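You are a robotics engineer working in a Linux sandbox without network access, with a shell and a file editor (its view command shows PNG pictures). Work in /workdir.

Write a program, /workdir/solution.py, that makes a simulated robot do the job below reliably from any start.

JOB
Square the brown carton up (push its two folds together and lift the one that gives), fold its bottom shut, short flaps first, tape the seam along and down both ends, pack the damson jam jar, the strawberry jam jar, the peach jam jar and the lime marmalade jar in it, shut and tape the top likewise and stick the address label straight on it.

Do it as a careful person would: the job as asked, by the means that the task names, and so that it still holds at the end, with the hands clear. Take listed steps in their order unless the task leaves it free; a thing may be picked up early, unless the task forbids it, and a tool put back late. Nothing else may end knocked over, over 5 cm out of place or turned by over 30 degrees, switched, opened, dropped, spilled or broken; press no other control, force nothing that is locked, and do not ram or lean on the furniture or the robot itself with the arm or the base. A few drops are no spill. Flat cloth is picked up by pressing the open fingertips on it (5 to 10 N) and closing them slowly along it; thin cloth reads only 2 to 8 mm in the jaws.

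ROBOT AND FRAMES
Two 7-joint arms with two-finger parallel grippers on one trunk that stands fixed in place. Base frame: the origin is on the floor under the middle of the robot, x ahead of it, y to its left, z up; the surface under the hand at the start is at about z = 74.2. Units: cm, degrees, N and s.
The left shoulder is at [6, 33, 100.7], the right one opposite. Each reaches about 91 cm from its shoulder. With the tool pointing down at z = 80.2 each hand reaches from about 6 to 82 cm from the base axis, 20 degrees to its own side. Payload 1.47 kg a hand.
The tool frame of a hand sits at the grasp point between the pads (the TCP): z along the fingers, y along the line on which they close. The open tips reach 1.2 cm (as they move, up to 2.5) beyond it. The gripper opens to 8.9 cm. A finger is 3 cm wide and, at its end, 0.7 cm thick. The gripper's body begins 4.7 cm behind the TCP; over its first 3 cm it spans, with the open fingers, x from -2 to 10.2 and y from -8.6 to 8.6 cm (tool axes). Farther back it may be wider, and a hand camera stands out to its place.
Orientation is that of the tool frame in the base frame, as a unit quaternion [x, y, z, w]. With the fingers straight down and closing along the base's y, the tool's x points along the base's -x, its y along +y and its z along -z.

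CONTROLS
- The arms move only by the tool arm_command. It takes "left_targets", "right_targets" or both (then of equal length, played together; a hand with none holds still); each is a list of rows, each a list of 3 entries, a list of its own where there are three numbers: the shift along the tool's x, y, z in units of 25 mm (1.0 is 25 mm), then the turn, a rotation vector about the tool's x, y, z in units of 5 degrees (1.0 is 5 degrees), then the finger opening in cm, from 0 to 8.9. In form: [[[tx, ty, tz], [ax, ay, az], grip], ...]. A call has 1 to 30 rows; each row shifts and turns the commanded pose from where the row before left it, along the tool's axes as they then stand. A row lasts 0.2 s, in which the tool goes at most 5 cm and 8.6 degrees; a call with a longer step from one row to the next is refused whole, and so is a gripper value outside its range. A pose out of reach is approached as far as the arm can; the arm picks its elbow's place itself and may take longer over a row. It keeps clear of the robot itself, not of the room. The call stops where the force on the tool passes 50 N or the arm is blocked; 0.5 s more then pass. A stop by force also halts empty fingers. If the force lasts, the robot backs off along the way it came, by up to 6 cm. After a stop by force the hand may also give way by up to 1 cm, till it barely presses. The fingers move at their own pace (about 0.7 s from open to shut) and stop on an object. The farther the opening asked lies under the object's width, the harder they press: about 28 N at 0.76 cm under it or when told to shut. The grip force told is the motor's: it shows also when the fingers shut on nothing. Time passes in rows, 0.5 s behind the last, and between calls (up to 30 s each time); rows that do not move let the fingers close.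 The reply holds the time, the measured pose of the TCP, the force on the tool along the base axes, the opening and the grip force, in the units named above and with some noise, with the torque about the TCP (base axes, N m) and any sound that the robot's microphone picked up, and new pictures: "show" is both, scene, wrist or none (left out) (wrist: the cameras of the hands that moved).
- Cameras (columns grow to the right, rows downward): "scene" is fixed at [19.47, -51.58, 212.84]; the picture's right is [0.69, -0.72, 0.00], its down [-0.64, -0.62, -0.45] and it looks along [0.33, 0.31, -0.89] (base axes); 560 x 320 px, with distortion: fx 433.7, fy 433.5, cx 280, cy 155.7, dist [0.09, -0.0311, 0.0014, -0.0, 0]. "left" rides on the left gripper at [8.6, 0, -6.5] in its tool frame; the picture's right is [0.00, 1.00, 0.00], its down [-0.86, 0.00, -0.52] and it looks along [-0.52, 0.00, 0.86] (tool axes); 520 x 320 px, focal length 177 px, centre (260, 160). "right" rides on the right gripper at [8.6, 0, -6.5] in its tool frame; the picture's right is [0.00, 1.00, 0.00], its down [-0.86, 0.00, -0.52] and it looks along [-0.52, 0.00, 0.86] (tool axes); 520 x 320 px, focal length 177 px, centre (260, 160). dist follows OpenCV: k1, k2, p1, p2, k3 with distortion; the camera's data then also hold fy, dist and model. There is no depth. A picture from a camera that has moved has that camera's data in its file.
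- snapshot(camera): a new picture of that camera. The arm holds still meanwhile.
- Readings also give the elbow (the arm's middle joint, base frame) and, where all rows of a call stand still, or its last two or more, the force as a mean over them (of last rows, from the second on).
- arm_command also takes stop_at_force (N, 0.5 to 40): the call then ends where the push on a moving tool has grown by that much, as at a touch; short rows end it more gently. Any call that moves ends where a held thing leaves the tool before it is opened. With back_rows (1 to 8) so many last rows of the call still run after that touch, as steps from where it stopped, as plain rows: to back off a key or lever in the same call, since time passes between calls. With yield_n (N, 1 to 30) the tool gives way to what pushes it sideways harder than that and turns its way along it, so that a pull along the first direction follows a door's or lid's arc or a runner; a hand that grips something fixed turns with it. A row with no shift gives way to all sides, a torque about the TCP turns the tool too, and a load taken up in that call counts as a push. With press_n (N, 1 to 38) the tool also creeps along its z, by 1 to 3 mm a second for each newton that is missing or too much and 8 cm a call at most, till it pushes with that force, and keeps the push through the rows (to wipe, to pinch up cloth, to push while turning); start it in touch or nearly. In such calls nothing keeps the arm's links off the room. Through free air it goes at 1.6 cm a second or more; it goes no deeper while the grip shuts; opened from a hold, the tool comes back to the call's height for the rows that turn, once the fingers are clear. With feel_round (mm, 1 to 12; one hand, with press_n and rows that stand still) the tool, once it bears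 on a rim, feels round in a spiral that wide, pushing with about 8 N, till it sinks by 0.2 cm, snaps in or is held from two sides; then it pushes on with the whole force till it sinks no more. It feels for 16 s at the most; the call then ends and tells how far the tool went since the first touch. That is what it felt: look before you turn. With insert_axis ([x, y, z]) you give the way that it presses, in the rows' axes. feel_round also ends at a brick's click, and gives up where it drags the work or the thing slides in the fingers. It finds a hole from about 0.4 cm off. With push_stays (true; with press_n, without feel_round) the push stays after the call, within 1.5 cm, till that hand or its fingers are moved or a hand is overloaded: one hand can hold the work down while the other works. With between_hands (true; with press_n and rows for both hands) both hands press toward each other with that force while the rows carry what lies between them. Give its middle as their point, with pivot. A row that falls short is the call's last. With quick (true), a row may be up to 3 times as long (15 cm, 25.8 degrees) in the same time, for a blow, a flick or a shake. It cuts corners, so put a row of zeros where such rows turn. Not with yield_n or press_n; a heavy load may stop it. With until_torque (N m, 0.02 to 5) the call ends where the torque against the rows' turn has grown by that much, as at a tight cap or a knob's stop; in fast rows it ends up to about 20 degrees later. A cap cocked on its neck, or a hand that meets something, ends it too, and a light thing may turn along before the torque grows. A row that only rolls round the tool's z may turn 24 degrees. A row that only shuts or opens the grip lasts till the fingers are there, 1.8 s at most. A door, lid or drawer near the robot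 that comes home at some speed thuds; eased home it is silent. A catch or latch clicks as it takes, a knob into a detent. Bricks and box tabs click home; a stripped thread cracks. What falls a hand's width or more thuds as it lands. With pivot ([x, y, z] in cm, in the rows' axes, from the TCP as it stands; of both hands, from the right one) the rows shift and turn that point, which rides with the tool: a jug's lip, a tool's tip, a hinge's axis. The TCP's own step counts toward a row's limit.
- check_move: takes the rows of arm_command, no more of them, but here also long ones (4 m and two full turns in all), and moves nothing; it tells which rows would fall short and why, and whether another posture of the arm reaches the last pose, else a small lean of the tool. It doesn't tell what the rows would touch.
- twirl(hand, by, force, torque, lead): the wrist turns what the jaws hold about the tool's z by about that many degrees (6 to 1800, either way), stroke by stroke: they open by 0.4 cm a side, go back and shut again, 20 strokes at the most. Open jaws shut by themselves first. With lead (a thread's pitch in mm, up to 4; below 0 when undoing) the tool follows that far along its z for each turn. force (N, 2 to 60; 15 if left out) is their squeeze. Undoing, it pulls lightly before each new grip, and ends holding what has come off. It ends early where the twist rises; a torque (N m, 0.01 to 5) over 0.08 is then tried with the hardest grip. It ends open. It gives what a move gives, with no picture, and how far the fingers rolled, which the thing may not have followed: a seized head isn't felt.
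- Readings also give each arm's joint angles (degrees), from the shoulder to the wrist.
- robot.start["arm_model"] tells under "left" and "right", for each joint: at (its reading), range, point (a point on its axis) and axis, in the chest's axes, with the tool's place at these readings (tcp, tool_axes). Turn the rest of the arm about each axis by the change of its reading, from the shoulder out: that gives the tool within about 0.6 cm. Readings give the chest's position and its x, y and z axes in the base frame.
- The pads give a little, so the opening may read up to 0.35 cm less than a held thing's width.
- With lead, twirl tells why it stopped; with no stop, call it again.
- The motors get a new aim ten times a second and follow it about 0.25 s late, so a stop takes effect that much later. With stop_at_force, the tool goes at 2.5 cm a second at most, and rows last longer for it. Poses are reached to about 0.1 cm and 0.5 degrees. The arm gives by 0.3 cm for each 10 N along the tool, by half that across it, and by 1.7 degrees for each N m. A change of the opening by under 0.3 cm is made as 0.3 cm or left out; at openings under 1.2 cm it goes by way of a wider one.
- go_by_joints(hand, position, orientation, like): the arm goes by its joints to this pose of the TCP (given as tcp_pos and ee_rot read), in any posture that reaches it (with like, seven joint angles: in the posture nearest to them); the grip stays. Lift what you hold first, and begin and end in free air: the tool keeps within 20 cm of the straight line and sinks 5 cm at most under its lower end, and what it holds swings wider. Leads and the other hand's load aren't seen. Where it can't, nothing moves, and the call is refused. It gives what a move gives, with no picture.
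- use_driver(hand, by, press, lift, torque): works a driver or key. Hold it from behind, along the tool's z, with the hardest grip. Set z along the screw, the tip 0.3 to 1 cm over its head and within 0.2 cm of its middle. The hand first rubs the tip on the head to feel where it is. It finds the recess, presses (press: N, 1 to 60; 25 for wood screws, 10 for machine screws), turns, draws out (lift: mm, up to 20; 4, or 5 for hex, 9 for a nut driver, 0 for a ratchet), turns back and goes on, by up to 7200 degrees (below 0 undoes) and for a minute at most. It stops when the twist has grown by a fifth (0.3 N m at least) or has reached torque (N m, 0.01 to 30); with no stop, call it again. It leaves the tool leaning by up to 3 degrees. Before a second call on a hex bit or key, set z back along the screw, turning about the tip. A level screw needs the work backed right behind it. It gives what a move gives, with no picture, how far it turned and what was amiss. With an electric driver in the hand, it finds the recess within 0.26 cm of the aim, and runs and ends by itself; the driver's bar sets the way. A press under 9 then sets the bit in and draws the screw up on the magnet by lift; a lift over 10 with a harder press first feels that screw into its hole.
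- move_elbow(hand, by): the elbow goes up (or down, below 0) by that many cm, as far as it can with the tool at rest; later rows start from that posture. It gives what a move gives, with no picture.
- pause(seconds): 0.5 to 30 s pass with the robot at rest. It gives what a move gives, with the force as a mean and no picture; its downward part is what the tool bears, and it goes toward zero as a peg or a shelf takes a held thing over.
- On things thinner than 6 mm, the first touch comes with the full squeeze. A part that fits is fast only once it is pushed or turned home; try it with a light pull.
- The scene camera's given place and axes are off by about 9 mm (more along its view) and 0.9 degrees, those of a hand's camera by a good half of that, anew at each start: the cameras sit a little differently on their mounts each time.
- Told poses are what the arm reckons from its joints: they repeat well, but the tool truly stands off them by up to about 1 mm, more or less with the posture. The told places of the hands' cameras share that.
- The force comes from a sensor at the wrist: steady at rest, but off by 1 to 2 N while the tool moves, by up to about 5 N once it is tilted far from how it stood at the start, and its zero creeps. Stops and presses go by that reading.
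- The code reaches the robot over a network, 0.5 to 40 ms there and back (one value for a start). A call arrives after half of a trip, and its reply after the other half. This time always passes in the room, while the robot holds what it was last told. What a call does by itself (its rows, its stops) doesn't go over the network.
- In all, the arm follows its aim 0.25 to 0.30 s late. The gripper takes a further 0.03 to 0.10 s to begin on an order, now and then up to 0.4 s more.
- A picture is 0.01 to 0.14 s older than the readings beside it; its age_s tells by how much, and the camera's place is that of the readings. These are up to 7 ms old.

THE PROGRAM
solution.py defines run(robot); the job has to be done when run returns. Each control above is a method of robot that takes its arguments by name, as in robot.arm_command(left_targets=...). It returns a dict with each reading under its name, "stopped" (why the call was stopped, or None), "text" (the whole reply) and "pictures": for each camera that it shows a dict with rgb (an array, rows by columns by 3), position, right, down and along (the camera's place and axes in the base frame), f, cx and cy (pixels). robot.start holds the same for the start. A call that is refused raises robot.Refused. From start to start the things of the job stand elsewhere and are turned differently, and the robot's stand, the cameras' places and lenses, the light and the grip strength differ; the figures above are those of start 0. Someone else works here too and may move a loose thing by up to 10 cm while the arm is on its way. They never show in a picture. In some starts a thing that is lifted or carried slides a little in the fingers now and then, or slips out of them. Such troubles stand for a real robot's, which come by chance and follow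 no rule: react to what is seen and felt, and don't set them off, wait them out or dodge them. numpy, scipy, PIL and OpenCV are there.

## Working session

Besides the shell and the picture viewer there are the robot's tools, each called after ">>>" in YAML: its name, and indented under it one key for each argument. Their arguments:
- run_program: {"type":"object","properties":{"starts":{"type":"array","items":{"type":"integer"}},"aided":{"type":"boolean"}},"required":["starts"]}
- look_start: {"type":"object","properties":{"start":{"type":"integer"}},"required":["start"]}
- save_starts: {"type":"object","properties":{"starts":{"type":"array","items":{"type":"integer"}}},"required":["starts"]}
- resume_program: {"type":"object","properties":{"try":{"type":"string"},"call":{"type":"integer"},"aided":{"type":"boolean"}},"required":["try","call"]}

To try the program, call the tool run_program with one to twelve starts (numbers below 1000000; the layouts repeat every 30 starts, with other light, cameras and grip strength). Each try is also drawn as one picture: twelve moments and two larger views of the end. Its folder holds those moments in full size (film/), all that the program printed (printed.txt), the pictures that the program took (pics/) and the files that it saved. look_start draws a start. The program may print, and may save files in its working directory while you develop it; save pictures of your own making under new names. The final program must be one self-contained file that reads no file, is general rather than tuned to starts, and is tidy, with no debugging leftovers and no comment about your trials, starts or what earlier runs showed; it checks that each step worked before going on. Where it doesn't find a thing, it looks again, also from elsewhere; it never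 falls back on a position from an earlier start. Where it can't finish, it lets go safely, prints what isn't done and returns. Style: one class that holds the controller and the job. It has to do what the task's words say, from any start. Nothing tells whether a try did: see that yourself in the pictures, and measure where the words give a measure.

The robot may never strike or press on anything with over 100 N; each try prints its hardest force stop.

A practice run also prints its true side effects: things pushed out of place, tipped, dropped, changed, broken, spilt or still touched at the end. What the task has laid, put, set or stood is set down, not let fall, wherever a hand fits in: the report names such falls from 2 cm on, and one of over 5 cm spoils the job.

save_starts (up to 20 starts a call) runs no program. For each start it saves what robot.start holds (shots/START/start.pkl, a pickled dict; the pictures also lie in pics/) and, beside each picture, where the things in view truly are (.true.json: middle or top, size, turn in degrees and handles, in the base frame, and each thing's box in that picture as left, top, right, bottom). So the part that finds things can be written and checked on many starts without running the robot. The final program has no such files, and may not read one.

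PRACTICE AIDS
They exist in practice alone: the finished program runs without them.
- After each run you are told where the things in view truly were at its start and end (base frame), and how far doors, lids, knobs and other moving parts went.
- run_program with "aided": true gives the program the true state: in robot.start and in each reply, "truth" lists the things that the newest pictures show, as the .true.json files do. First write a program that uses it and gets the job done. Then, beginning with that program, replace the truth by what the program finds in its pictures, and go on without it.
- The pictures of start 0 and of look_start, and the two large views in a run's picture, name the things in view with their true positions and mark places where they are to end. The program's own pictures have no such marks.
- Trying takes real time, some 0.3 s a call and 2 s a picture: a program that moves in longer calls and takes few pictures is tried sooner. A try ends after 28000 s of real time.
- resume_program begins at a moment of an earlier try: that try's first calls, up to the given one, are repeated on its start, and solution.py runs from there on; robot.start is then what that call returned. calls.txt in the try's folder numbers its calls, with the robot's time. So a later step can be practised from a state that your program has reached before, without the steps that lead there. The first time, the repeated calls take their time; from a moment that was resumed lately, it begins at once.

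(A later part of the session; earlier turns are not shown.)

```bash
cd /workdir; cat dev/p3_box.py
```

```text
    # ---------------------------------------------------------------- places

    def at(self, s, t, h):
        return self.middle + s * self.u + t * self.v + h * Z

    def set_carton(self, place, u, state):
        self.middle = np.array([place[0], place[1], MAT_TOP + MIDDLE_HEIGHT[state]])
        self.u, self.v, self.stance = u, np.cross(Z, u), state
        self.possible_stances.add(state)

    def room_for(self, pose, touching):
        """How far a hand at this pose stays from the things on the table, but for the one that it is to touch."""
        def gap(middle, half, yaw=0):
            beyond = abs((points - middle) @ turned(Z, yaw)) - half
            return (np.linalg.norm(np.maximum(beyond, 0), axis=1) + np.minimum(beyond.max(1), 0)).min()

        points = pose[0] + hand_outline(pose[2]) @ pose[1].T
        gaps = {'leaflets': gap(self.mat + [33, 0, 10], [15, 80, 10]),
                'carton': gap(self.at(0, 0, 3.3), [10.4, 7.4 - FLAP * sin(self.leans[1].min()), 8.3], bearing(self.u))}
        if self.gun:
            gaps['tape gun'] = gap(self.gun[0], [15.3, 6.3, 2.9], self.gun[1])
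        if self.label:
            gaps['feeder'] = gap(self.label[0] + 2.6 * heading(self.label[1]) - 4 * Z, [5.9, 6, 4.2], self.label[1])
            gaps['label'] = gap(self.label[0] + 0.8 * Z, LABEL_HALF_SIZE + [0.5, 0.5, 1.4], self.label[1])
        for name, place in self.jars.items():
            apart = np.linalg.norm((points - place)[:, :2], axis=1) - JAR_RADIUS
            gaps[name] = np.maximum(apart, points[:, 2] - place[2] - JAR_HEIGHT / 2).min()
        return min(size for name, size in gaps.items() if name != touching)

    def best_on_mat(self, merit):
        return max((self.mat + [x, y, 0] for x in range(-8, 5) for y in range(-5, 8)), key=merit)

    def turning_place(self):
        """Where both hands have reach and room at the carton's ends all through a turn."""
        def merit(place):
            poses = [item for roll, height in ((ROLL, 8.9), (ROLL + 90, 7.4))
                     for item in self.clamping(place + height * Z, -Y, roll, 12).items()]
            spare = [min(reach_left_over(hand, pose) - 1.5, self.room_for(pose, 'carton'), 2) for hand, pose in poses]
            return min(spare) + 0.1 * sum(spare) - 0.03 * (place[0] - 57) ** 2 - 0.004 * (place[1] - self.mat[1]) ** 2

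        return self.best_on_mat(merit)

    def working_place(self):
        """Place and direction of the carton that suit the left hand's hold and the right hand's pass with the gun."""
        def merit(place):
            left, right = (np.linalg.norm((place - SHOULDER[hand])[:2]) for hand in HANDS)
            jars = min((np.linalg.norm((place - jar)[:2]) for jar in self.jars.values()), default=30)
            return -(max(0, left - 77) ** 2 + 0.3 * max(0, 74 - left) ** 2 + 2 * (right - 57) ** 2 + 2 * max(0, 25 - jars) ** 2
                     + 0.05 * (place[1] - self.mat[1]) ** 2 + 30 * (place[0] < self.mat[0] - 7))

        place = self.best_on_mat(merit)
        return place, heading(bearing(place - SHOULDER['right']) - 54.5)

    # ---------------------------------------------------------------- squaring up and turning

    def lay_out(self):
        """Slide the flat carton, under two fingertips, to where both hands can get at its folds."""
        goal = np.array([np.clip(57, self.mat[0] - 7, self.mat[0] - 1), self.mat[1] - 3.7, self.middle[2]])
        for _ in range(4):
            if np.linalg.norm(self.middle - goal) < 1.3 and abs(bearing(self.v)) < 3:
                return
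            touch = by_tips(self.at(0, 0, 0), leaning(X, 0, self.v), 7)
            self.move(right=[moved(touch, 12 * Z), moved(touch, 2 * Z)])
            self.move(right=moved(touch, -Z), stop_at_force=4)
            self.move(right=(np.r_[goal[:2], self.pose('right')[0][2]], DOWN), step=1, turn=3, press_n=6)
            self.shift('right', 6 * Z)
            self.mark('dragged')
            self.set_carton(goal, -Y, 'flat')
            self.find_carton()
        self.need(np.linalg.norm(self.middle - goal) < 3, 'the flat carton would not slide into place')

    def square_up(self):
        """Push the folds together, lift the right one, and fold the walls over till they stay square."""
        u, v = self.u, self.v

        back = np.interp(np.linalg.norm((self.middle - SHOULDER['left'])[:2]), [76, 90], [0, 25])

        def left_axes(tilt):
            return turned(u, back * np.interp(tilt, [8, 40], [1, 0.6])) @ leaning(-u, tilt, v)

        def squeeze(force, rows, lift=0.0):
            self.move(left=(None,), right=(self.pose('right')[0] + lift * Z,), rows=rows, press_n=force,
                      between_hands=True)
            return np.linalg.norm(self.tips('left') - self.tips('right'))

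        start = {hand: by_tips(self.at(-SIDE[hand] * (FLAT_HALF_LENGTH + 1.7), 0, 0.9), axes)
                 for hand, axes in (('left', left_axes(8)), ('right', leaning(-u, 3, v)))}
        self.move(**{hand: [moved(pose, 14 * Z), pose] for hand, pose in start.items()})
        for hand in HANDS:
            self.shift(hand, -3 * Z, stop_at_force=3)
            self.need(self.tips(hand)[2] - 1.5 * abs(start[hand][1][2, 0]) < MAT_TOP + 0.6, 'a hand came down on the flat carton')
            self.shift(hand, 0.1 * Z)
        self.mark('floor')
        squeeze(12, 8)
        flat = squeeze(12, 4, lift=1)
        self.mark('flat')
        squeeze(22, 5)
        for force, lift in ((22, 3), (28, 0), (33, 0), (38, 0), (38, 1)):
            gave = squeeze(force, 8, lift) < flat - 0.3
            self.mark('lifted')
            if gave:
                break
        self.need(gave, 'no fold of the carton gave')
        self.possible_stances.add('lying')
        squeeze(7, 8)
        self.mark('eased')
        stop = self.tips('left')
        hinge = stop + (2 * HALF_LENGTH + 0.9) * u
        hinge[2] = MAT_TOP + CARD
        first = np.degrees(np.arcsin((self.tips('right')[2] + 0.75 - hinge[2]) / (2 * HALF_WIDTH)))

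        def slide(angle):
            return u * np.interp(angle, [25, 70], [0, 7])

        def on_fold(angle, off=0.0):
            axes = leaning(u, np.interp(angle, [20, 60, 85, 135], [-3, 10, 5, -30]), v)
            fold = hinge + slide(angle) + (2 * HALF_WIDTH + off) * (cos(angle) * u + sin(angle) * Z)
            return by_tips(fold + 0.95 * axes[:, 1] + np.interp(angle, [20, 50], [0.75, 1.4]) * axes[:, 2], axes)

        angles = np.linspace(first, 86, 13)[1:]
        self.move(left=[by_tips(stop + slide(a), left_axes(np.interp(a, [35, 85], [8, 40]))) for a in angles],
                  right=[on_fold(a) for a in angles])
        self.mark('arc')
        self.move(left=[(self.pose('left')[0] - 3 * u + 14 * Z,), (self.pose('left')[0] - 14 * u + 24 * Z,)])
        self.move(right=[on_fold(a) for a in np.linspace(90, 131, 11)], on=True)
        self.mark('over')
        self.call('pause', seconds=8)
        way = [on_fold(*step) for step in ((126, 0.6), (122, 1), (118, 1.4), (114, 1.8), (110, 2.4), (106, 3.2))]
        self.move(right=way + [moved(way[-1], 3 * u + 10 * Z)], on=True)
        self.mark('released')
        self.set_carton(hinge + slide(90) - (HALF_LENGTH + 1.5) * u, u, 'lying')
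        self.find_carton()
        self.need(self.stance == 'lying', 'the carton sprang back flat')

    @staticmethod
    def clamping(point, u, roll, gap):
        """Both hands' shut fingers on the carton's ends, `gap` from a point between them and rolled about u."""
        v = np.cross(Z, u)
        out, poses = cos(roll) * Z + sin(roll) * v, {}
        for hand in HANDS:
            axes = tool_axes(SIDE[hand] * cos(40) * u - sin(40) * out, cos(roll) * v - sin(roll) * Z)
            pad = 0.7 * axes[:, 1] * np.sign(axes[:, 1] @ out)
            poses[hand] = by_tips(point - SIDE[hand] * gap * u - pad, axes)
        return poses

    def turn_carton(self, hold, state, carry):
        """Take the carton between the hands and turn it a quarter, its near side going up.

        `hold` is the (t, h) of the points on its ends, and `carry` how high they are carried.
        """
        def both(poses, **options):
            return self.move(**{hand: [pose[hand] for pose in poses] for hand in HANDS}, **options)

        clamp, point, u, half = self.clamping, self.at(0, *hold), self.u, HALF_LENGTH + CARD
        for hand, pose in clamp(point + 28 * Z, u, ROLL, half + 8).items():
            self.go(hand, pose, ELBOW_WIDE[hand])
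        both([clamp(point + 9 * Z, u, ROLL, half + 3)])
        self.need(both([clamp(point, u, ROLL, half + 2)], stop_at_force=10), 'a hand came down on the carton')
        both([clamp(point, u, ROLL, half + 0.3)], step=0.6)
        self.move(left=(None,), right=(None,), rows=8, press_n=10, between_hands=True)
        self.mark('clamped')
        slack = [self.pose(hand)[0] - pose[0] for hand, pose in clamp(point, u, ROLL, half).items()]
        point, half = point + (slack[0] + slack[1]) / 2, half + (slack[1] - slack[0]) @ u / 2
        self.set_carton(self.turning_place(), -Y, state)
        end = self.at(0, hold[1], -hold[0])
        way = [clamp(np.r_[(point + (end - point) * f)[:2], MAT_TOP + carry], unit(u + (self.u - u) * f), 90 * f + ROLL, half)
               for f in np.linspace(0, 1, 13)]
        both(way, step=2, press_n=10, between_hands=True)
        self.mark('turned')
        self.need(np.linalg.norm(self.tips('left') - self.tips('right')) > 2 * half - 2, 'the carton slipped out of the hands')
        both([clamp(end + 0.3 * Z, self.u, ROLL + 90, half)], step=2, press_n=10, between_hands=True)
        both([clamp(end - 0.4 * Z, self.u, ROLL + 90, half)], step=0.3)
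        self.mark('down')
        both([clamp(end, self.u, ROLL + 90, half + 1.6)], step=0.8)
        both([clamp(end + 16 * Z - 5 * X, self.u, 0, half + 4)])
        for hand in HANDS:
            self.rest(hand)

    def swivel(self):
        """Drag the open carton by its near long flap to the working place."""
        place, u = self.working_place()
        start, first = self.middle, self.u
        if np.linalg.norm((place - start)[:2]) < 2.5 and first @ u > cos(4):
            return

        def on_flap(f, back, opening):
            along, lean = unit(first + (u - first) * f), self.free_flaps()[1]
            across = np.cross(Z, along)
            flap = cos(lean) * Z + sin(lean) * across
            hinge = np.r_[(start + (place - start) * f)[:2], start[2] + LONG_HINGE] - (HALF_WIDTH + CARD / 2) * across
            return by_tips(hinge + (3 + back) * flap, tool_axes(-flap, along))[:2] + (opening,)

        self.move(right=[on_flap(0, 9, 4), on_flap(0, 0, 4)])
        self.need(0.2 < self.grip('right', 0) < 0.7, 'the right hand missed the near flap')
        self.mark('pinched')
        self.move(right=[on_flap(f, 0, 0) for f in np.linspace(0, 1, 9)], step=1.5, turn=5)
        self.grip('right', 4)
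        self.move(right=on_flap(1, 9, 4))
        self.set_carton(place, u, self.stance)
        self.find_carton()

    def swivel_shut(self, place, direction):
        """Drag the shut carton to a place and a direction, each hand pressing on one end of its lid."""
        start, first = self.middle, self.u
        if np.linalg.norm((place - start)[:2]) < 3 and first @ direction > cos(8):
            return

        def on_lid(hand, f, height):
            u = unit(first + (direction - first) * f)
            middle = np.r_[(start + (place - start) * f)[:2], start[2]]
            v = np.cross(Z, u)
            axes = leaning(-u, 40, v) if hand == 'left' else leaning(-v, 25, v)
            return by_tips(middle - SIDE[hand] * 7 * u + (LID + height) * Z, axes)

        self.move(**{hand: [on_lid(hand, 0, 12), on_lid(hand, 0, 1.6)] for hand in HANDS}, hold=2)
        height = {}
        for hand in HANDS:
            self.need(self.bear(hand, -6 * Z, self.force(hand)), 'a hand missed the lid of the carton')
            height[hand] = self.aim[hand][0][2] - on_lid(hand, 0, 0)[0][2]
        self.mark('on lid')
        self.move(**{hand: [on_lid(hand, f, height[hand]) for f in np.linspace(0, 1, 9)] for hand in HANDS},
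                  step=1.2, turn=4, on=True)
        self.mark('swivelled')
        self.move(**{hand: on_lid(hand, 1, 10) for hand in HANDS})
        self.rest('left')
        self.set_carton(place, direction, self.stance)
        self.find_carton()

    # ---------------------------------------------------------------- flaps

    def free_flaps(self):
        return self.leans[self.free_end(self.stance)]

    @staticmethod
    def against_flap(hinge, out, axes, angle, radius):
        """Shut fingers on a flap that stands `angle` from upright, to fold it away from the side `out`."""
        along, face = cos(angle) * Z - sin(angle) * out, cos(angle) * out + sin(angle) * Z
        flat = np.degrees(np.arctan2(-axes[2, 2], -axes[:, 2] @ out))
        radius = min(5.6, radius + 1.5 * (1 - cos(angle - flat)) * np.sign(flat - angle))
        return by_tips(hinge + radius * along + face * (CARD + 1.5 * abs(face @ axes[:, 0]) + 0.7 * abs(face @ axes[:, 1])),
                       axes)

    def pinching_flap(self, angle, opening, back=0.0, s=-7, slant=60):
        """The left hand on the far long flap, which leans in by an angle; the fingers slant toward its right end."""
        along, face = cos(angle) * Z - sin(angle) * self.v, cos(angle) * self.v + sin(angle) * Z
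        axes = tool_axes(sin(slant) * self.u - cos(slant) * along, along)
        tips = self.at(s, HALF_WIDTH, LONG_HINGE) + CARD / 2 * face + 4.9 * along
        return by_tips(tips - back * axes[:, 2], axes)[:2] + (opening,)

    def pinch_far_flap(self, pose):
        self.move(left=pose, step=2)
        self.need(0.2 < self.grip('left', 0) < 0.7, 'the left hand missed the far flap')
        self.mark('pinched')

    def fold_short_flaps(self, over):
        """Fold both short flaps in at once, and so far that they stay low when let go."""
        u = self.u
        back = np.interp(np.linalg.norm((self.middle - SHOULDER['right'])[:2]), [55, 61, 66], [5, 16, 24])
        axes = {'left': leaning(-u, 40, u), 'right': leaning(-self.v, back, u)}

        def way(hand, angles):
            hinge = self.at(-SIDE[hand] * HALF_LENGTH, 5 * sin(back) * (hand == 'right'), SHORT_HINGE)
            return [self.against_flap(hinge, -SIDE[hand] * u, axes[hand], angle, 4.6) for angle in angles]

        self.move(**{hand: [moved(way(hand, [-18])[0], 5.5 * Z)] + way(hand, [-18]) for hand in HANDS})
        self.mark('short ready')
        self.move(**{hand: way(hand, np.linspace(0, over, 9)) for hand in HANDS}, step=1.2)
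        self.mark('short over')
        self.call('pause', seconds=20)
        self.move(**{hand: way(hand, over - np.arange(15, 61, 15)) for hand in HANDS}, step=1.5, on=True)
        self.move(left=(self.pose('left')[0] + 10 * Z - 10 * u + 8 * self.v,), right=(self.pose('right')[0] + 10 * Z,))
        self.free_flaps()[0] = 55
        self.mark('short released')

    def fold_long_flaps(self):
        """Fold the long flaps over the short ones; the right hand ends holding the near one down."""
        u, v, (near, far) = self.u, self.v, -self.free_flaps()[1:]

        def on_short_flaps(height, opening):
            return by_tips(self.at(0, -2.4, LONG_HINGE + height), leaning(u, 0, -v), opening)

        def on_near_flap(s, angle):
            return self.against_flap(self.at(s, -HALF_WIDTH, LONG_HINGE), -v, leaning(-v, 25, -v), angle, 4.9)

        ready = self.pinching_flap(-far, 4, back=7)
        self.go('left', moved(ready, 12 * Z), LEFT_POSTURE['pinching'])
        self.move(left=[moved(ready, 5 * Z), ready], right=[on_short_flaps(10, 8.9), on_short_flaps(4.5, 8.9)])
        self.move(right=[on_short_flaps(3, 8.9), on_short_flaps(1.5, 8.2), on_short_flaps(-0.4, 7.6)], step=1)
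        self.mark('shorts held')
        self.pinch_far_flap(self.pinching_flap(-far, 4))
        if not self.move(left=[self.pinching_flap(angle, 0) for angle in np.linspace(-far, 56, 9)[1:]], turn=5, stop_at_force=13):
            self.move(left=self.pinching_flap(-far, 0), turn=5)
            self.need(False, 'the far flap would not fold')
        self.mark('far flap')
        self.move(right=on_short_flaps(2, 7.6), step=1)
        ready = on_near_flap(-2, -20 - near)
        self.move(right=[on_short_flaps(10, 7.6), moved(ready, 9 * Z - 2.5 * v), moved(ready, -2.5 * v), ready])
        self.mark('near ready')
        self.move(right=[on_near_flap(-2, angle) for angle in np.arange(75, -near - 1, -15)[::-1]], step=1.2)
        self.mark('near flap')
        self.move(right=[on_near_flap(-2, angle) for angle in (60, 45, 25)]
                  + [on_near_flap(4.5, angle) for angle in (25, 45, 60, 75, 90, 96)], step=1.5, on=True)
        self.mark('near held')
        self.move(left=[self.pinching_flap(angle, 0) for angle in (48, 40, 30)], turn=5, on=True)
        self.grip('left', 2.5)
        self.move(left=self.pinching_flap(30, 2.5, back=6), step=2)

    def hold_flaps_down(self):
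        """Press both half shut long flaps flat with the left hand's two fingers, and keep them so."""
        def on_long_flaps(angle):
            axes = leaning(-self.u, 50, Z)
            t, h = HALF_WIDTH - 5.2 * sin(angle) + CARD * cos(angle), LONG_HINGE + 5.2 * cos(angle) + CARD * sin(angle)
            return by_tips(self.at(-6, 0, h) + 1.5 * axes[:, 0], axes, min(8.9, 2 * t))

        if np.linalg.norm(self.tips('left') - self.middle) > 30:
            self.go('left', moved(on_long_flaps(20), 12 * Z), LEFT_POSTURE['pressing'])
        self.move(left=[moved(on_long_flaps(20), 4 * Z), on_long_flaps(20)])
        free = self.force('left')
        self.mark('over')
        self.move(left=[on_long_flaps(angle) for angle in (30, 45, 60, 75, 90, 93)], step=0.6, hold=2)
        self.free_flaps()[:] = 90
        self.mark('hold')
        if self.tips('right')[2] < self.middle[2] + LID + 5:
            self.shift('right', 12 * Z - 10 * self.v)
        self.need(self.bear('left', -18 * Z, free), 'the left hand missed the long flaps')
        self.mark('shut')
        self.need(self.tips('left')[2] - self.middle[2] < LID + (1.05 if self.packed else 1.4), 'the long flaps do not lie flat')

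    def splay_long_flaps(self):
        """Bend both long flaps outward at once, to make room for the gripper."""
        def on_near_flap(angle):
            hinge = self.at(0, -HALF_WIDTH - CARD, LONG_HINGE)
            return self.against_flap(hinge, self.v, leaning(-self.v, 8, -self.v), angle, 4.9)

        def on_far_flap(angle, opening, back=0.0):
            return self.pinching_flap(-0.9 * angle, opening, back, s=-4, slant=40)

        def bend(angles, **options):
            self.move(left=[on_far_flap(angle, 0) for angle in angles], right=[on_near_flap(angle) for angle in angles],
                      step=1.3, turn=5, **options)

        self.move(left=[on_far_flap(0, 4, 12), on_far_flap(0, 4, 5)],
                  right=[moved(on_near_flap(-14), 6 * Z), on_near_flap(-14)])
        self.pinch_far_flap(on_far_flap(0, 4))
        bend(np.linspace(0, 70, 7))
        self.mark('splayed')
        self.call('pause', seconds=6)
        bend((55, 40, 25), on=True)
        self.leans[1, 1:] = -33, -28
        self.grip('left', 3)
        self.move(left=[on_far_flap(25, 3, 5), on_far_flap(25, 3, 14)],
                  right=[on_near_flap(5), moved(on_near_flap(5), 10 * Z)])
        self.rest('left')
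```

```bash
cd /workdir; cat dev/p4_tape.py dev/p5_jars.py
```

```text
    # ---------------------------------------------------------------- taping

    def holding_gun(self, s, h, tilt):
        """The right hand's pose with the roller at s along the seam, h above the lid, and the handle tilted ahead."""
        axes = tool_axes(self.v, sin(tilt) * self.u - cos(tilt) * Z) @ self.gun_axes.T
        return self.at(s, 0, LID + h) - axes @ self.roller, axes, 0.0

    def on_gun(self, lift, opening):
        middle, yaw = self.gun
        return middle + turned(Z, yaw) @ GUN_GRIP + lift * Z, turned(Z, yaw) @ DOWN @ turned(Y, GUN_LEAN), opening

    def over_gun(self):
        """The gun hanging nose down above its place."""
        return self.on_gun(22, 0)[0] - 2 * X, leaning(-X, 10, X), 0.0

    def take_gun(self):
        self.go('right', self.over_gun(), ELBOW_FOR_TAPING)
        for _ in range(4):
            self.move(right=self.on_gun(8, 6.5))
            before, self.gun = self.gun, self.fit_gun(self.view('right')) or self.gun
            if np.linalg.norm(self.gun[0] - before[0]) < 1.5:
                break
        self.move(right=self.on_gun(4.5, 6.5))
        self.need(self.move(right=self.on_gun(0, 6.5), stop_at_force=12), 'the fingers came down on the tape gun')
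        self.mark('at gun')
        self.need(1.7 < self.grip('right', 0) < 2.8, 'the fingers missed the handle of the tape gun')
        self.held, self.gun_home = ('right', 'tape gun'), self.gun_home or self.gun
        self.move(right=[self.on_gun(5, 0), self.over_gun()])
        self.mark('gun level')

    def gun_aside(self):
        return self.holding_gun(ROLLER_AT_WALL + 8, 12, 35)

    def set_elbow_for_pass(self):
        """Swing the right elbow to the middle of the places from which the pass ends with the joints well within range."""
        def ends_well(angles):
            elbow, forearm, bend, wrist = self.angles_after('right', angles, way)[3:]
            return elbow < 162 and 25 < forearm < 75 and bend > -80 and 80 < wrist < 150

        way = self.path({'right': [self.holding_gun(*station) for station in GUN_WAY]}, 3, 6, 1, False)['right']
        now = np.array(self.reading['right_joint angles'])
        good = list(filter(ends_well, (self.angles_after('right', now + [turn, 0, -turn, 0, turn, 0, 0], way[:1] * 3)
                                       for turn in range(-18, 61, 6))))
        self.mark('elbow', now, [angles[2] for angles in good])
        with contextlib.suppress(Refusal):
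            self.go_by_joints('right', way[0], good[len(good) // 2] if good else now)

    def bring_gun(self):
        """Get the gun, well held, to the carton's right end."""
        if self.held:
            self.put_gun_down()
        self.find_carton(beside_left=True)
        self.rest('right')
        self.find_gun()
        self.take_gun()
        self.need(self.find_gun_in_hand(), 'the tape gun hangs askew in the fingers')
        self.move(right=[self.gun_aside(), self.holding_gun(*GUN_WAY[0])], turn=6)
        self.set_elbow_for_pass()
        self.need(self.find_gun_in_hand(), 'the tape gun hangs askew in the fingers')

    def put_gun_down(self):
        self.gun = self.gun_home
        self.move(right=self.over_gun(), turn=6)
        self.move(right=[self.on_gun(7, 0), self.on_gun(2.5, 0)])
        self.held = None
        self.move(right=self.on_gun(0, 0), step=0.7, hold=2)
        self.mark('gun down')
        self.grip('right', 6.5)
        self.move(right=[self.on_gun(7, 6.5), self.over_gun()[:2]])
        self.rest('right')

    def put_gun_back(self):
        """Lay the gun where it was taken from, and see that it lies there."""
        while self.gun_home:
            if self.held:
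                self.put_gun_down()
            self.find_gun()
            if np.linalg.norm(self.gun[0] - self.gun_home[0]) < 2 and cos(self.gun[1] - self.gun_home[1]) > cos(12):
                self.gun_home = None
            else:
                self.take_gun()

    def roller_place(self):
        position, axes = self.pose('right')
        place = position + axes @ self.roller - self.at(0, 0, LID)
        return np.array([place @ self.u, place[2]])

    def roll_to(self, place, tilt, side, force, free):
        """Roll the gun to a place (s, h), pressed on card that faces at the angle `side` from u.

        Gives the card's push on the roller, along u and upward.
        """
        face = cos(side) * self.u + sin(side) * Z
        pose = self.holding_gun(*place, tilt)
        across = np.cross(self.v, pose[1] @ self.roller)
        give = ARM_GIVE * face + WRIST_GIVE * across * (across @ face)
        self.move(right=moved(pose, -force * give), step=0.5, turn=3, hold=1, on=True, must=False)
        push = self.force('right') - free
        self.mark('roll %.1f %.1f %d %d' % (*place, tilt, side) + ' f=%.1f,%.1f' % (push @ self.u, push[2]))
        return np.array([push @ self.u, push[2]])

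    def roll_along(self, side, stations, force, free):
        """Roll over a flat face of the carton through stations (s or h, tilt). Tells whether the roller bears on it."""
        face = np.array([cos(side), sin(side)])
        for station, tilt in stations:
            for _ in range(4):
                place = np.where(abs(face) > 0.5, self.roller_place(), station)
                push = self.roll_to(place, tilt, side, force, free) @ face
                bears = push > 0.45 * force or (push > 0.2 * force and (place - self.roller_place()) @ face < 0.1)
                if bears:
                    break
        return bears

    def roll_round(self, corner, first, tilts, free):
        """Roll round the edge where the roller's ways along two faces meet, from the face at the angle `first`.

        The push is light and the way widens when it grows, or the roller would lodge in the step under the lid.
        """
        centre, radius = corner - EDGE_RADIUS * np.sign(corner), EDGE_RADIUS
        for side, tilt in zip(np.linspace(first, first + 90, 6), np.linspace(*tilts, 6)):
            for _ in range(5):
                push = np.linalg.norm(self.roll_to(centre + radius * heading(side)[:2], tilt, side, 3, free))
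                if push < 6:
                    break
                radius += 0.2

    def anchor(self):
        """Move the left fingertips beside the gun's way, as near the carton's middle as they reach, and press the lid there."""
        u, v = self.u, self.v
        axes = tool_axes(0.73 * u - 0.46 * v - 0.5 * Z, v + 0.55 * Z)
        poses = [by_tips(self.at(s, 5.8, LID + 0.9), axes) for s in range(0, -7, -1)]
        pose = next((pose for pose in poses if reach_left_over('left', pose) > 7), poses[-1])
        way = [moved(pose, 3 * Z - 5 * u), moved(pose, 1.2 * Z)]
        if not self.move(left=[(self.pose('left')[0] + 2.5 * Z - 1.5 * u,)] + way, step=3, hold=2, on=True, must=False):
            self.shift('left', 12 * Z - 14 * u + 10 * v, must=False)
            self.go('left', moved(pose, 20 * Z - 16 * u + 10 * v), LEFT_POSTURE['anchoring'])
            self.move(left=way, step=3, hold=2, must=False)
        self.bear('left', -22 * Z, self.force('left'), travel=3)

    def tape_seam(self):
        """Roll the tape up the right end, along the seam and down the left end, and cut it there.

        Once the tape sticks, the gun is tied to the carton, so the pass goes on to the cut whatever happens.
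        """
        u, v, gun, wall = self.u, self.v, self.holding_gun, ROLLER_AT_WALL
        self.move(right=[gun(wall + 2, -6, 3), gun(wall + 1.3, -6, 3)], step=2, hold=2)
        free = self.force('right')
        self.need(self.roll_along(0, [(-6, 3)] * 2, 6, free), 'the roller does not bear on the carton')
        self.roll_along(0, [(h, 3) for h in (-4.5, -3, -1.5)], 6, free)
        middle = self.roller_place()[0] - wall
        self.roll_round(np.array([middle + wall, ROLLER_RADIUS + 0.2]), 0, (3, 18), free)
        self.roll_along(90, [(s, 18) for s in (9.3, 8, 6.3, 4.4, 2.5)], 9, free)
        self.mark('half way')
        self.anchor()
        self.mark('anchored')
        self.roll_along(90, [(middle + s, 24 - 2.8 * s) for s in (0, -2, -4, -6, -7.5, -8.8)], 8, free)
        self.roll_round(np.array([middle - wall, self.roller_place()[1]]), 90, (48, 54), free)
        self.roll_along(180, [(h, 54) for h in (-0.9, -2.4, -3.9, -5.4)], 6, free)
        self.mark('down near wall')
        self.sounds = ''
        for tilt in (54, 48, 44, 41, 38, 35):
            if 'snap' not in self.sounds:
                self.roll_along(180, [(-6.8, tilt)], 5, free)
        self.mark('tilted')
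        self.move(right=gun(middle - wall - 3, -6.8, 42), step=1, hold=2, on=True, must=False)
        self.mark('off wall')
        self.move(right=[gun(-wall - 3, 4, 42), gun(-wall, 12, 42)], step=2, must=False)
        self.mark('cut')
        self.move(left=[(self.pose('left')[0] + by,) for by in (4.5 * Z - 2 * u, 10 * Z - 9 * u + 8 * v)], on=True, must=False)
        self.shift('right', 4 * Z + 3 * X - 22 * Y, must=False)
        self.rest('left')
        self.go('right', self.gun_aside(), WRIST_ROLLED)

    def is_taped(self):
        """Look whether tape lies along the whole seam and down both ends."""
        if not self.shows_tape(self.find_carton(), [(s, LID) for s in range(-9, 10, 3)]):
            return False
        for hand, offset, down in (('right', 12 * self.u + 14 * Z - 6 * self.v, -self.v), ('left', 10 * Z - 16 * self.u, -self.u)):
            view = self.look(hand, self.at(-SIDE[hand] * HALF_LENGTH, 0, 3), offset, down)
            self.rest(hand)
            if not self.shows_tape(view, [(-SIDE[hand] * (HALF_LENGTH + CARD), LID - depth) for depth in (1, 2, 3)]):
                return False
        return True


    # ---------------------------------------------------------------- jars

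    def jar_grasp(self, hand, name, place, tilts):
        """The roomiest pose in reach from which a hand grips a jar by its top: (merit, pose); or None."""
        found, ahead = [], bearing(place - SHOULDER[hand])
        for tilt, turn in itertools.product(tilts, range(-90, 91, 15)):
            pose = place + (JAR_GRIP_HEIGHT - JAR_HEIGHT / 2) * Z, leaning(-heading(ahead + turn), tilt, heading(ahead + turn)), 7.2
            if min(reach_left_over(hand, pose), reach_left_over(hand, moved(pose, 12 * Z))) > 2.5:
                room = self.room_for(pose, name)
                failed = sum(np.trace(pose[1].T @ axes) > 2.8 for axes in self.failed_grasps)
                if room > -0.8:
                    found.append((min(room, 2.5) + 2 * min(room, 0.8) - abs(turn) / 100 - tilt / 60 - 1.5 * failed, pose))
        return max(found, key=lambda one: one[0], default=None)

    def search_table(self, names):
        """Look over the table from one place after another, till these jars' places are known. Gives those not found."""
        for hand, ahead, left, back in (('left', -6, 34, 8), ('left', 4, 40, 16), ('right', -6, 14, 8), ('left', -8, 26, 20),
                                        ('right', -4, -22, 8)):
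            if set(names) - set(self.jars):
                self.note_jars(self.look(hand, self.mat + [ahead, left, 0], [-back, 0, 38]))
                self.rest(hand)
        return [name for name in names if name not in self.jars]

    def find_jars(self, names):
        for name in self.search_table(names):
            raise Trouble(f'the {name} is not to be seen standing on the table')

    def sight_jar(self, hand, name):
        """Look where a jar is now, from where the hand is or else from nearby. Gives how far it is from where it was."""
        before = self.jars.pop(name)
        self.note_jars(self.view(hand))
        for offset in ([-15, 0, 26], [-8, 10, 33], [-8, -10, 33]):
            if name not in self.jars:
                self.rise(hand, 97)
                self.note_jars(self.look(hand, before, offset))
        self.need(name in self.jars, f'the {name} is not where it was')
        return self.jars[name] - before

    def take_jar(self, hand, name, tilts):
        """Grip a jar and lift it over the others. Tells whether it was within the hand's reach."""
        for _ in range(5):
            grasp = self.jar_grasp(hand, name, self.jars[name], tilts)
            if grasp is None:
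                return False
            pose, fingers = grasp[1], grasp[1][1][:, 2]
            self.rise(hand, 99)
            self.move(**{hand: [self.raised(hand, moved(pose, -10 * fingers), 99), moved(pose, -10 * fingers)]})
            off = self.sight_jar(hand, name)
            if np.linalg.norm(off) < 1.5:
                break
        pose, place = moved(pose, off), self.jars.pop(name)
        self.move(**{hand: [moved(pose, -10 * fingers), moved(pose, -4.5 * fingers)]})
        self.failed_grasps.append(pose[1])
        self.need(self.move(**{hand: pose}, stop_at_force=6), f'the fingers came down on the {name}')
        self.failed_grasps = []
        self.need(3.5 < self.grip(hand, 0) < 5.5, f'the fingers missed the {name}')
        self.mark('jar gripped')
        self.held, self.taken_at = (hand, name), pose
        self.lifted.add(name)
        if self.label and all(abs((place - self.label[0]) @ turned(Z, self.label[1]))[:2] < LABEL_HALF_SIZE[:2] + JAR_RADIUS):
            self.shift(hand, 0.3 * Z - 3.5 * heading(self.label[1]), step=1)
        self.shift(hand, 9.5 * Z, step=3)
        return True

    def set_jar_down(self, hand, pose, way_in):
        """Lower the jar along a direction till it stands, let it go, and draw the hand out the same way."""
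        landed = not self.move(**{hand: (pose[0] + 1.5 * way_in, pose[1])}, stop_at_force=4)
        self.mark('jar down')
        self.need(landed and self.pose(hand)[0][2] < pose[0][2] + 2.2, 'a jar did not get down to its place')
        self.held = None
        self.grip(hand, self.opening(hand) + 1.2)
        self.shift(hand, -9 * way_in, step=2)

    def hand_on(self, name, tilt):
        """Let the left hand stand its jar where the right one reaches it."""
        found, held_at = [], np.degrees(np.arccos(min(1, -self.aim['left'][1][2, 2])))
        for x, y in itertools.product(range(-12, 4, 3), range(13, 42, 3)):
            place = self.mat + [x, y, JAR_HEIGHT / 2]
            if all(np.linalg.norm(place - there) > 7.5 for there in self.jars.values()):
                put = self.jar_grasp('left', name, place, [held_at])
                take = put and self.jar_grasp('right', name, place, [tilt])
                if take:
                    found.append((min(put[0], take[0]) + 0.02 * x - 2 * (abs(y - MAT_HALF_SIZE[1]) < 2.6), put[1], place))
        self.need(found, f'there is no free place for the {name} that both hands reach')
        _, pose, place = max(found, key=lambda one: one[0])
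        self.move(left=(pose[0] + 9.5 * Z, pose[1]), step=3.5, turn=6)
        self.shift('left', -5 * Z)
        self.set_jar_down('left', pose, -Z)
        self.jars[name] = place
        self.rest('left')

    def pack_jar(self, name):
        """Stand a jar at a free place in the carton. The hand leans inward so that its links pass the short flap."""
        def room(slot):
            return min([6] + [np.linalg.norm(slot[:2] - other) for other in self.packed.values()])

        if name in self.packed:
            return
        s, t, tilt = max(np.array(JAR_SLOTS), key=room)
        if not self.held:
            self.find_jars([name])
            if not self.take_jar('right', name, [tilt]):
                self.rest('right')
                self.take_jar('left', name, (0, 20, 35, 48))
        if self.carries('left'):
            self.hand_on(name, tilt)
            self.take_jar('right', name, [tilt])
        self.jars.pop(name, None)
        self.need(self.held, f'the {name} is out of reach')
        lean = turned(self.v, -12 * np.sign(s))
        pose = self.at(s, t, JAR_GRIP_HEIGHT + 0.2 - SHORT_HINGE), lean @ leaning(-self.v, tilt, self.v)
        way_in = -lean @ Z
        self.move(right=[self.raised('right', self.pose('right'), 99), (pose[0] - 19 * way_in, pose[1])], step=3.5, turn=6)
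        self.mark('over carton')
        self.set_jar_down('right', pose, way_in)
        self.shift('right', 10 * Z)
        self.look_into_carton()
        if name not in self.packed:
            self.need(self.search_table([name]), f'the {name} still stands on the table')
            self.packed[name] = np.array([s, t])
```

```bash
cd /workdir; cat dev/p6_label.py dev/p7_run.py; cat dev/kv.py dev/t.sh dev/r.sh dev/b.sh dev/x1.py dev/ed.py dev/j.py dev/final.py
```

```text
    # ---------------------------------------------------------------- the label

    @staticmethod
    def holding_label(tips, along, pitch, opening=0.0):
        """The left hand with one fingertip over the other, pointing along the label and pitched down."""
        return by_tips(tips, tool_axes(cos(pitch) * along - sin(pitch) * Z, np.cross(along, Z)))[:2] + (opening,)

    def find_label(self):
        place = self.label[0] if self.label else self.mat + [10, 31, 7]
        for offset in ([-6, 0, 22], [-6, 0, 22], [-10, 0, 38], [-10, 15, 38]):
            found = self.fit_label(self.look('left', place, offset), LABEL_HEIGHT)
            if found and np.linalg.norm(found[0] - place) < 4:
                self.label = found
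                return
            place = found[0] if found else place
        self.need(False, 'the address label is not to be seen on its feeder')

    def on_feeder(self, back, up, opening):
        along = heading(self.label[1])
        return self.holding_label(self.label[0] + (LABEL_GRIP - LABEL_HALF_SIZE[0] - back) * along + up * Z, along, 20, opening)

    def take_label(self):
        """Pinch the end of the label that stands out from the feeder, and peel it off."""
        self.rest('left')
        self.find_label()
        self.move(left=[self.on_feeder(7, 10, 3), self.on_feeder(3, 0.6, 3)])
        self.need(self.move(left=self.on_feeder(0, 0.5, 3), stop_at_force=5), 'the fingers ran into the label feeder')
        self.grip('left', 0)
        self.mark('label gripped')
        self.move(left=[self.on_feeder(back, up, 0) for back, up in ((-0.1, 1.2), (0, 2), (0.3, 3.5), (1, 5))], step=0.5)
        self.move(left=self.on_feeder(4, 14, 0), step=2)
        self.label_in_hand = True

    def find_label_in_hand(self):
        """Find the carton, and how far the label has slid in the left fingers: ahead, to the left, and round."""
        fingers, camera = self.pose('left')[1][:, 2], self.pose('left')[1][:, 0]
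        along = turned(camera, -LABEL_DROOP) @ fingers
        plane = np.column_stack([along, -camera, np.cross(camera, along)])
        stripe = self.tips('left') + (LABEL_STRIPE - LABEL_GRIP) * along
        view = self.find_carton(beside_left=True)
        for offset in (12 * self.u + 16 * Z, 16 * self.u - 4 * self.v + 12 * Z, None):
            for slide in self.stripes({**view, 'place': (view['place'] - stripe) @ plane, 'axes': plane.T @ view['axes']}, 0):
                self.mark('label in hand', slide)
                if np.linalg.norm(slide[:2]) < 3:
                    return slide * (abs(slide) > [1, 1, 3])
            if offset is not None:
                view = self.look('right', stripe, offset, -self.v)
        self.label_in_hand = False
        self.need(False, 'the label is not in the fingers')

    def dabbing(self, s, t, height):
        back = np.interp(np.linalg.norm((self.middle - SHOULDER['right'])[:2]), [60, 68], [0, 20])
        return by_tips(self.at(s, t, LID + height), leaning(-self.v, back, self.v))

    def dab(self, places):
        """Press the right fingertips on the lid at one place (s, t) after another, and keep them on the last.

        Stroking would drag the carton over the mat.
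        """
        self.move(right=[self.dabbing(*places[0], 3), self.dabbing(*places[0], 0.3)], hold=2)
        free = self.force('right')
        self.need(self.bear('right', -8 * Z, free), 'the right hand missed the lid')
        depth = (self.aim['right'][0] - self.dabbing(*places[0], 0)[0])[2]
        self.move(right=[self.dabbing(*place, depth + lift) for one, other in zip(places, places[1:])
                         for place, lift in ((one, 1.1), (other, 1.1), (other, 0), (other, 0))], rows=2, on=True)
        self.mark('dabbed')
        self.need((self.force('right') - free)[2] > 3, 'the right hand missed the lid')

    def lay_label(self):
        """Lay the label on the lid from its far end on, and let it go while the right hand holds it down."""
        self.move(left=self.holding_label(self.at(-16, 0, LID + 12), self.u, 48), step=3.5)
        ahead, left, turn = self.find_label_in_hand()
        along = turned(Z, -turn) @ self.u
        stripe = self.at(LABEL_STRIPE - LABEL_HALF_SIZE[0], 0, LID)
        free_length = 2 * LABEL_HALF_SIZE[0] - LABEL_GRIP + ahead
        far_end = stripe - left * np.cross(Z, along) + (2 * LABEL_HALF_SIZE[0] - LABEL_STRIPE + 0.2) * along

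        def laying(angle):
            return self.holding_label(far_end + (free_length - 0.15) * (sin(angle) * Z - cos(angle) * along), along, 48)

        self.move(right=self.dabbing(9, -3, 12))
        self.move(left=[moved(laying(59), 3.5 * Z), moved(laying(59), Z)], step=2.5)
        self.move(left=[laying(angle) for angle in (59, 48, 36, 24, 14, 8)], step=0.6)
        self.mark('laid')
        self.dab([(s, 0) for s in (4.9, 3.7, 2.5, 1.3)])
        self.grip('left', 1.5)
        self.label_in_hand, self.label_laid = False, True
        self.shift('left', 0.8 * Z - 3 * along, step=0.4)
        self.shift('left', 10 * Z - 6 * along)
        self.mark('let go')
        self.shift('right', 3 * Z, on=True)
        self.rest('left')

    def stick_label(self):
        if not self.label_laid:
            if not self.label_in_hand:
                self.take_label()
            self.lay_label()
        lane = np.linspace(5, -5, 9)
        self.dab([(s, 0) for s in lane[3:]] + [(s, 3) for s in lane[::-1]] + [(s, -3) for s in lane])
        self.shift('right', 10 * Z)
        self.grip('right', 8.9)
        found = self.fit_label(self.find_carton(), self.middle[2] + LID)
        self.need(found, 'the label is not to be seen on the carton')
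        self.mark('label on lid', np.array([self.u, self.v]) @ (found[0] - self.middle), (found[1] - bearing(self.u) + 90) % 180 - 90)
        self.need(abs(heading(found[1]) @ self.v) < sin(8), 'the label sits askew')

    # ---------------------------------------------------------------- the job

    def square_carton(self):
        self.find_carton()
        if self.stance == 'flat':
            self.lay_out()
            self.square_up()

    def stand_on_flaps(self):
        if self.stance == 'lying':
            self.turn_carton((0, 1.4), 'on flaps', 15.8)
            self.find_carton()
        self.need(self.stance == 'on flaps', 'the carton did not stay on its flaps')

    def shut_and_tape(self):
        """Fold the upper flaps, the short ones first, and tape their seam."""
        if self.free_flaps().min() > 70:
            if self.is_taped():
                return
            self.swivel_shut(*self.working_place())
        elif self.free_flaps()[1] < 15:
            self.swivel()
        if self.free_flaps()[0] < 30:
            self.fold_short_flaps(106 if self.packed else 118)
            self.find_carton(any_flaps=True)
            self.need(self.free_flaps()[0] > 30, 'the short flaps sprang back')
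        if self.free_flaps()[1:].min() < 30:
            self.fold_long_flaps()
        self.hold_flaps_down()
        self.attempt(self.bring_gun, hands=['right'])
        self.tape_seam()
        self.attempt(self.put_gun_back, hands=['right'])
        self.need(self.is_taped(), 'the tape does not lie along the seam and down both ends')

    def look_without_gun(self):
        """Look how the carton and its flaps stand. By its outline alone, a taped lid might pass for upright flaps."""
        was_shut = self.free_flaps().min() > 70
        self.put_gun_back()
        if self.shows_tape(self.find_carton(any_flaps=True), [(s, LID) for s in (-3, 0, 3)]) and was_shut:
            self.free_flaps()[:] = 90
            self.find_carton()

    def turn_over(self):
        if self.stance == 'on flaps':
            self.find_carton()
            self.swivel_shut(self.turning_place(), -Y)
            self.turn_carton((0, 0), 'lying', 15)
            self.find_carton()
        if self.stance == 'lying':
            self.turn_carton((-2.5, 1.5), 'upright', 14)
            self.find_carton()
        self.need(self.stance == 'upright', 'the carton did not turn over')

    def open_wide(self):
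        self.swivel()
        self.splay_long_flaps()
        self.look_into_carton(any_flaps=True)

    def withdraw(self, hands):
        """Take hands up and away; one that carries nothing opens and goes to its resting place."""
        for hand in hands:
            carries = self.carries(hand) or (hand == 'left' and self.label_in_hand)
            if not carries and self.aim[hand][2] == 0 and 0.2 < self.opening(hand) < 6:
                self.grip(hand, self.opening(hand) + 2)
            self.rise(hand, 102)
            if not carries:
                self.grip(hand, 8.9)
                self.rest(hand)

    def attempt(self, step, look_again=None, hands=HANDS, tries=5):
        """Do a step; after trouble, draw back, look how things stand and try again."""
        for done in range(tries):
            try:
                if done:
                    self.withdraw(hands)
                    if look_again:
                        look_again()
                return step()
            except Trouble as trouble:
                self.mark('TROUBLE ' + str(trouble))
                if done == tries - 1:
                    raise

    def steps(self):
        """The steps of the job: what each is called, how it is done, and how things are looked at before another try."""
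        return [('looking the table over', self.survey, None), ('finding the jars', lambda: self.find_jars(JARS), None),
                ('squaring the carton up', self.square_carton, None),
                ('standing it bottom up', self.stand_on_flaps, self.find_carton),
                ('shutting and taping its bottom', self.shut_and_tape, self.look_without_gun),
                ('turning it over', self.turn_over, self.find_carton), ('opening it wide', self.open_wide, self.find_carton),
                *((f'packing the {name}', functools.partial(self.pack_jar, name), self.look_into_carton) for name in JARS),
                ('shutting and taping its top', self.shut_and_tape, self.look_without_gun),
                ('sticking the label on', self.stick_label, self.find_carton)]

    def put_down(self):
        """Put back whatever the hands still carry."""
        if self.carries('right') == 'tape gun':
            self.put_gun_down()
        elif self.held:
            hand = self.held[0]
            self.rise(hand, 99)
            self.move(**{hand: [self.raised(hand, self.taken_at[:2], 99), moved(self.taken_at[:2], 4.5 * Z)]})
            self.set_jar_down(hand, self.taken_at, -Z)
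        if self.label_in_hand:
            self.rise('left', 99)
            self.move(left=[self.on_feeder(4, 14, 0), self.on_feeder(0, 0.7, 0), self.on_feeder(0, 0.7, 3), self.on_feeder(5, 1, 3)])
            self.label_in_hand = False

    def do_job(self):
        steps = self.steps()
        try:
            while steps:
                self.attempt(*steps[0][1:])
                self.mark('DONE ' + steps[0][0])
                steps.pop(0)
        except Trouble as trouble:
            print(f'Stopped because {trouble}. Not done: {", ".join(step[0] for step in steps)}.')
        for step in (self.put_down, lambda: self.withdraw(['left']), lambda: self.withdraw(['right'])):
            try:
                self.attempt(step, tries=2)
            except Trouble as trouble:
                print(f'The hands may not be clear, because {trouble}.')
# offline helpers for saved views
import glob,pickle,sys
exec(''.join(open(f).read() for f in sorted(glob.glob('/workdir/dev/p[0-9]_*.py'))))
from PIL import Image
np.set_printoptions(precision=2,suppress=True,linewidth=200)
def kload(f):
    d=pickle.load(open(f,'rb')); v=d['view']; v['rgb']=v['rgb'].astype(np.float32)/255; v['hsv']=cv2.cvtColor(v['rgb']*d['white'],cv2.COLOR_RGB2HSV); return v,d
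def overlay(v,shapes=(),mask=None):
    im=(v['rgb']*255).astype(np.uint8).copy()
    if mask is not None: im[mask]=(0.5*im[mask]+np.array([127,0,127])).astype(np.uint8)
    for sh in shapes:
        m=(drawn(v,sh)>0.5).astype(np.uint8); cs,_=cv2.findContours(m,cv2.RETR_LIST,cv2.CHAIN_APPROX_NONE); cv2.drawContours(im,cs,-1,(0,0,255),1)
    return im
def sheet(ims,cols,out='/workdir/v/a.png',scale=1):
    h=max(i.shape[0] for i in ims); w=max(i.shape[1] for i in ims); rows=-(-len(ims)//cols); S=np.zeros((rows*h,cols*w,3),np.uint8)
    for k,i in enumerate(ims): S[k//cols*h:k//cols*h+i.shape[0],k%cols*w:k%cols*w+i.shape[1]]=i
    if scale!=1: S=cv2.resize(S,None,fx=scale,fy=scale,interpolation=cv2.INTER_AREA if scale<1 else cv2.INTER_LINEAR)
    Image.fromarray(S).save(out)
class Off(CartonPacker):
    def __init__(s,d=None):
        if d: s.mat=d['mat']; s.middle,s.u,s.stance,s.leans=d['box']; s.v=np.cross(Z,s.u); s.jars={}; s.packed=[]; s.gun=d.get('gun')
    def mark(s,tag,*v): print('  ',tag,*[np.round(x,2) if x is not None and not isinstance(x,str) else x for x in v])
#!/bin/bash
# troubles and milestones of the last n runs
cd /workdir; date; for R in $(ls -d runs/* | tail -${1:-1}); do echo "== $R $(grep -c DONE $R/log.txt) steps; $(tail -1 $R/calls.txt | cut -d' ' -f1-3)"; grep -E "TROUBLE|!!|label on lid" $R/log.txt | grep -v "row 1'\]" | sed -E 's/ L\[.*//; s/; the commanded pose is now the measured one//; s/out of reach, approached as far as the arm can//' | awk '{k=$0; gsub(/[-0-9.]+/,"",k); if (k!=p) print; else n++; p=k} END{if(n)print "  (+" n " alike)"}' | cut -c1-${2:-200} | head -${3:-12}; tail -1 $R/printed.txt | cut -c1-100; done
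#!/bin/bash
# r.sh try call xN.py : build for resume_program with the packer's state after that call
cd /workdir; python3 - "$1" "$2" > /tmp/state.py <<'P'
import pickle,sys,base64
f=open(f'/workdir/runs/{sys.argv[1]}/states.pkl','rb')
while True:
    n,d=pickle.load(f)
    if n==int(sys.argv[2]): break
print('STATE=%r'%base64.b64encode(pickle.dumps(d)))
P
dev/b.sh /tmp/state.py $3
#!/bin/bash
cd /workdir; cat dev/p[0-9]_*.py dev/truth.py "$@" > solution.py; python3 -m py_compile solution.py
def run(robot):
    b=Dev(robot); b.peek=('released','down','short released','shut','cut','swivelled','splayed','jar down','laid','let go')
    b.do_job(); b.state()
def sub(f,old,new):
    f='/workdir/dev/'+f; s=open(f).read(); assert s.count(old)==1,(f,s.count(old),old); open(f,'w').write(s.replace(old,new))
def between(f,first,last,new):
    """replace from the text `first` up to (not including) the text `last` (None: end)"""
    f='/workdir/dev/'+f; s=open(f).read(); a=s.index(first); b=len(s) if last is None else s.index(last,a+1); open(f,'w').write(s[:a]+new+s[b:])
# j.py run first last : right arm joints per call
import pickle,sys,numpy as np,glob
f=open(glob.glob('/workdir/runs/'+sys.argv[1]+'*')[0]+'/calls.pkl','rb'); h=sys.argv[4] if len(sys.argv)>4 else 'right'
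while True:
    try: d=pickle.load(f)
    except EOFError: break
    if int(sys.argv[2])<=d['n']<=int(sys.argv[3]) and d['name']!='snapshot':
        a=d['after']; print(d['n'],d['name'][:6],len(d['kw'].get(h+'_targets',[])) or '',str([int(x) for x in a[h+'_joint angles']]).replace(' ',''),'e',np.round(a[h+'_elbow']).astype(int),'p',np.round(a[h+'_tcp_pos']).astype(int),'F',np.round(a[h+'_contact_force']).astype(int),(a['stopped'] or '')[:30])
# the finished program: the parts without their marks
import glob,re
s=''.join(open(f).read() for f in sorted(glob.glob('/workdir/dev/p[0-9]_*.py')))
s=s.replace("\n    def mark(self, tag, *values):\n        pass\n","")
s=re.sub(r"(?m)^ *self\.mark\(.*\n","",s)
s=s.rstrip()+"\n\n\ndef run(robot):\n    CartonPacker(robot).do_job()\n"
s=re.sub(r"\n\n\n+(?=    )","\n\n",s); s=re.sub(r"\n{4,}","\n\n\n",s); s=re.sub(r"(?<=\S)\n(    # -----)",r"\n\n\1",s)
assert 'mark' not in s
open('/workdir/solution.py','w').write(s); compile(s,'solution.py','exec'); print(len(s.split('\n')),'lines')
```

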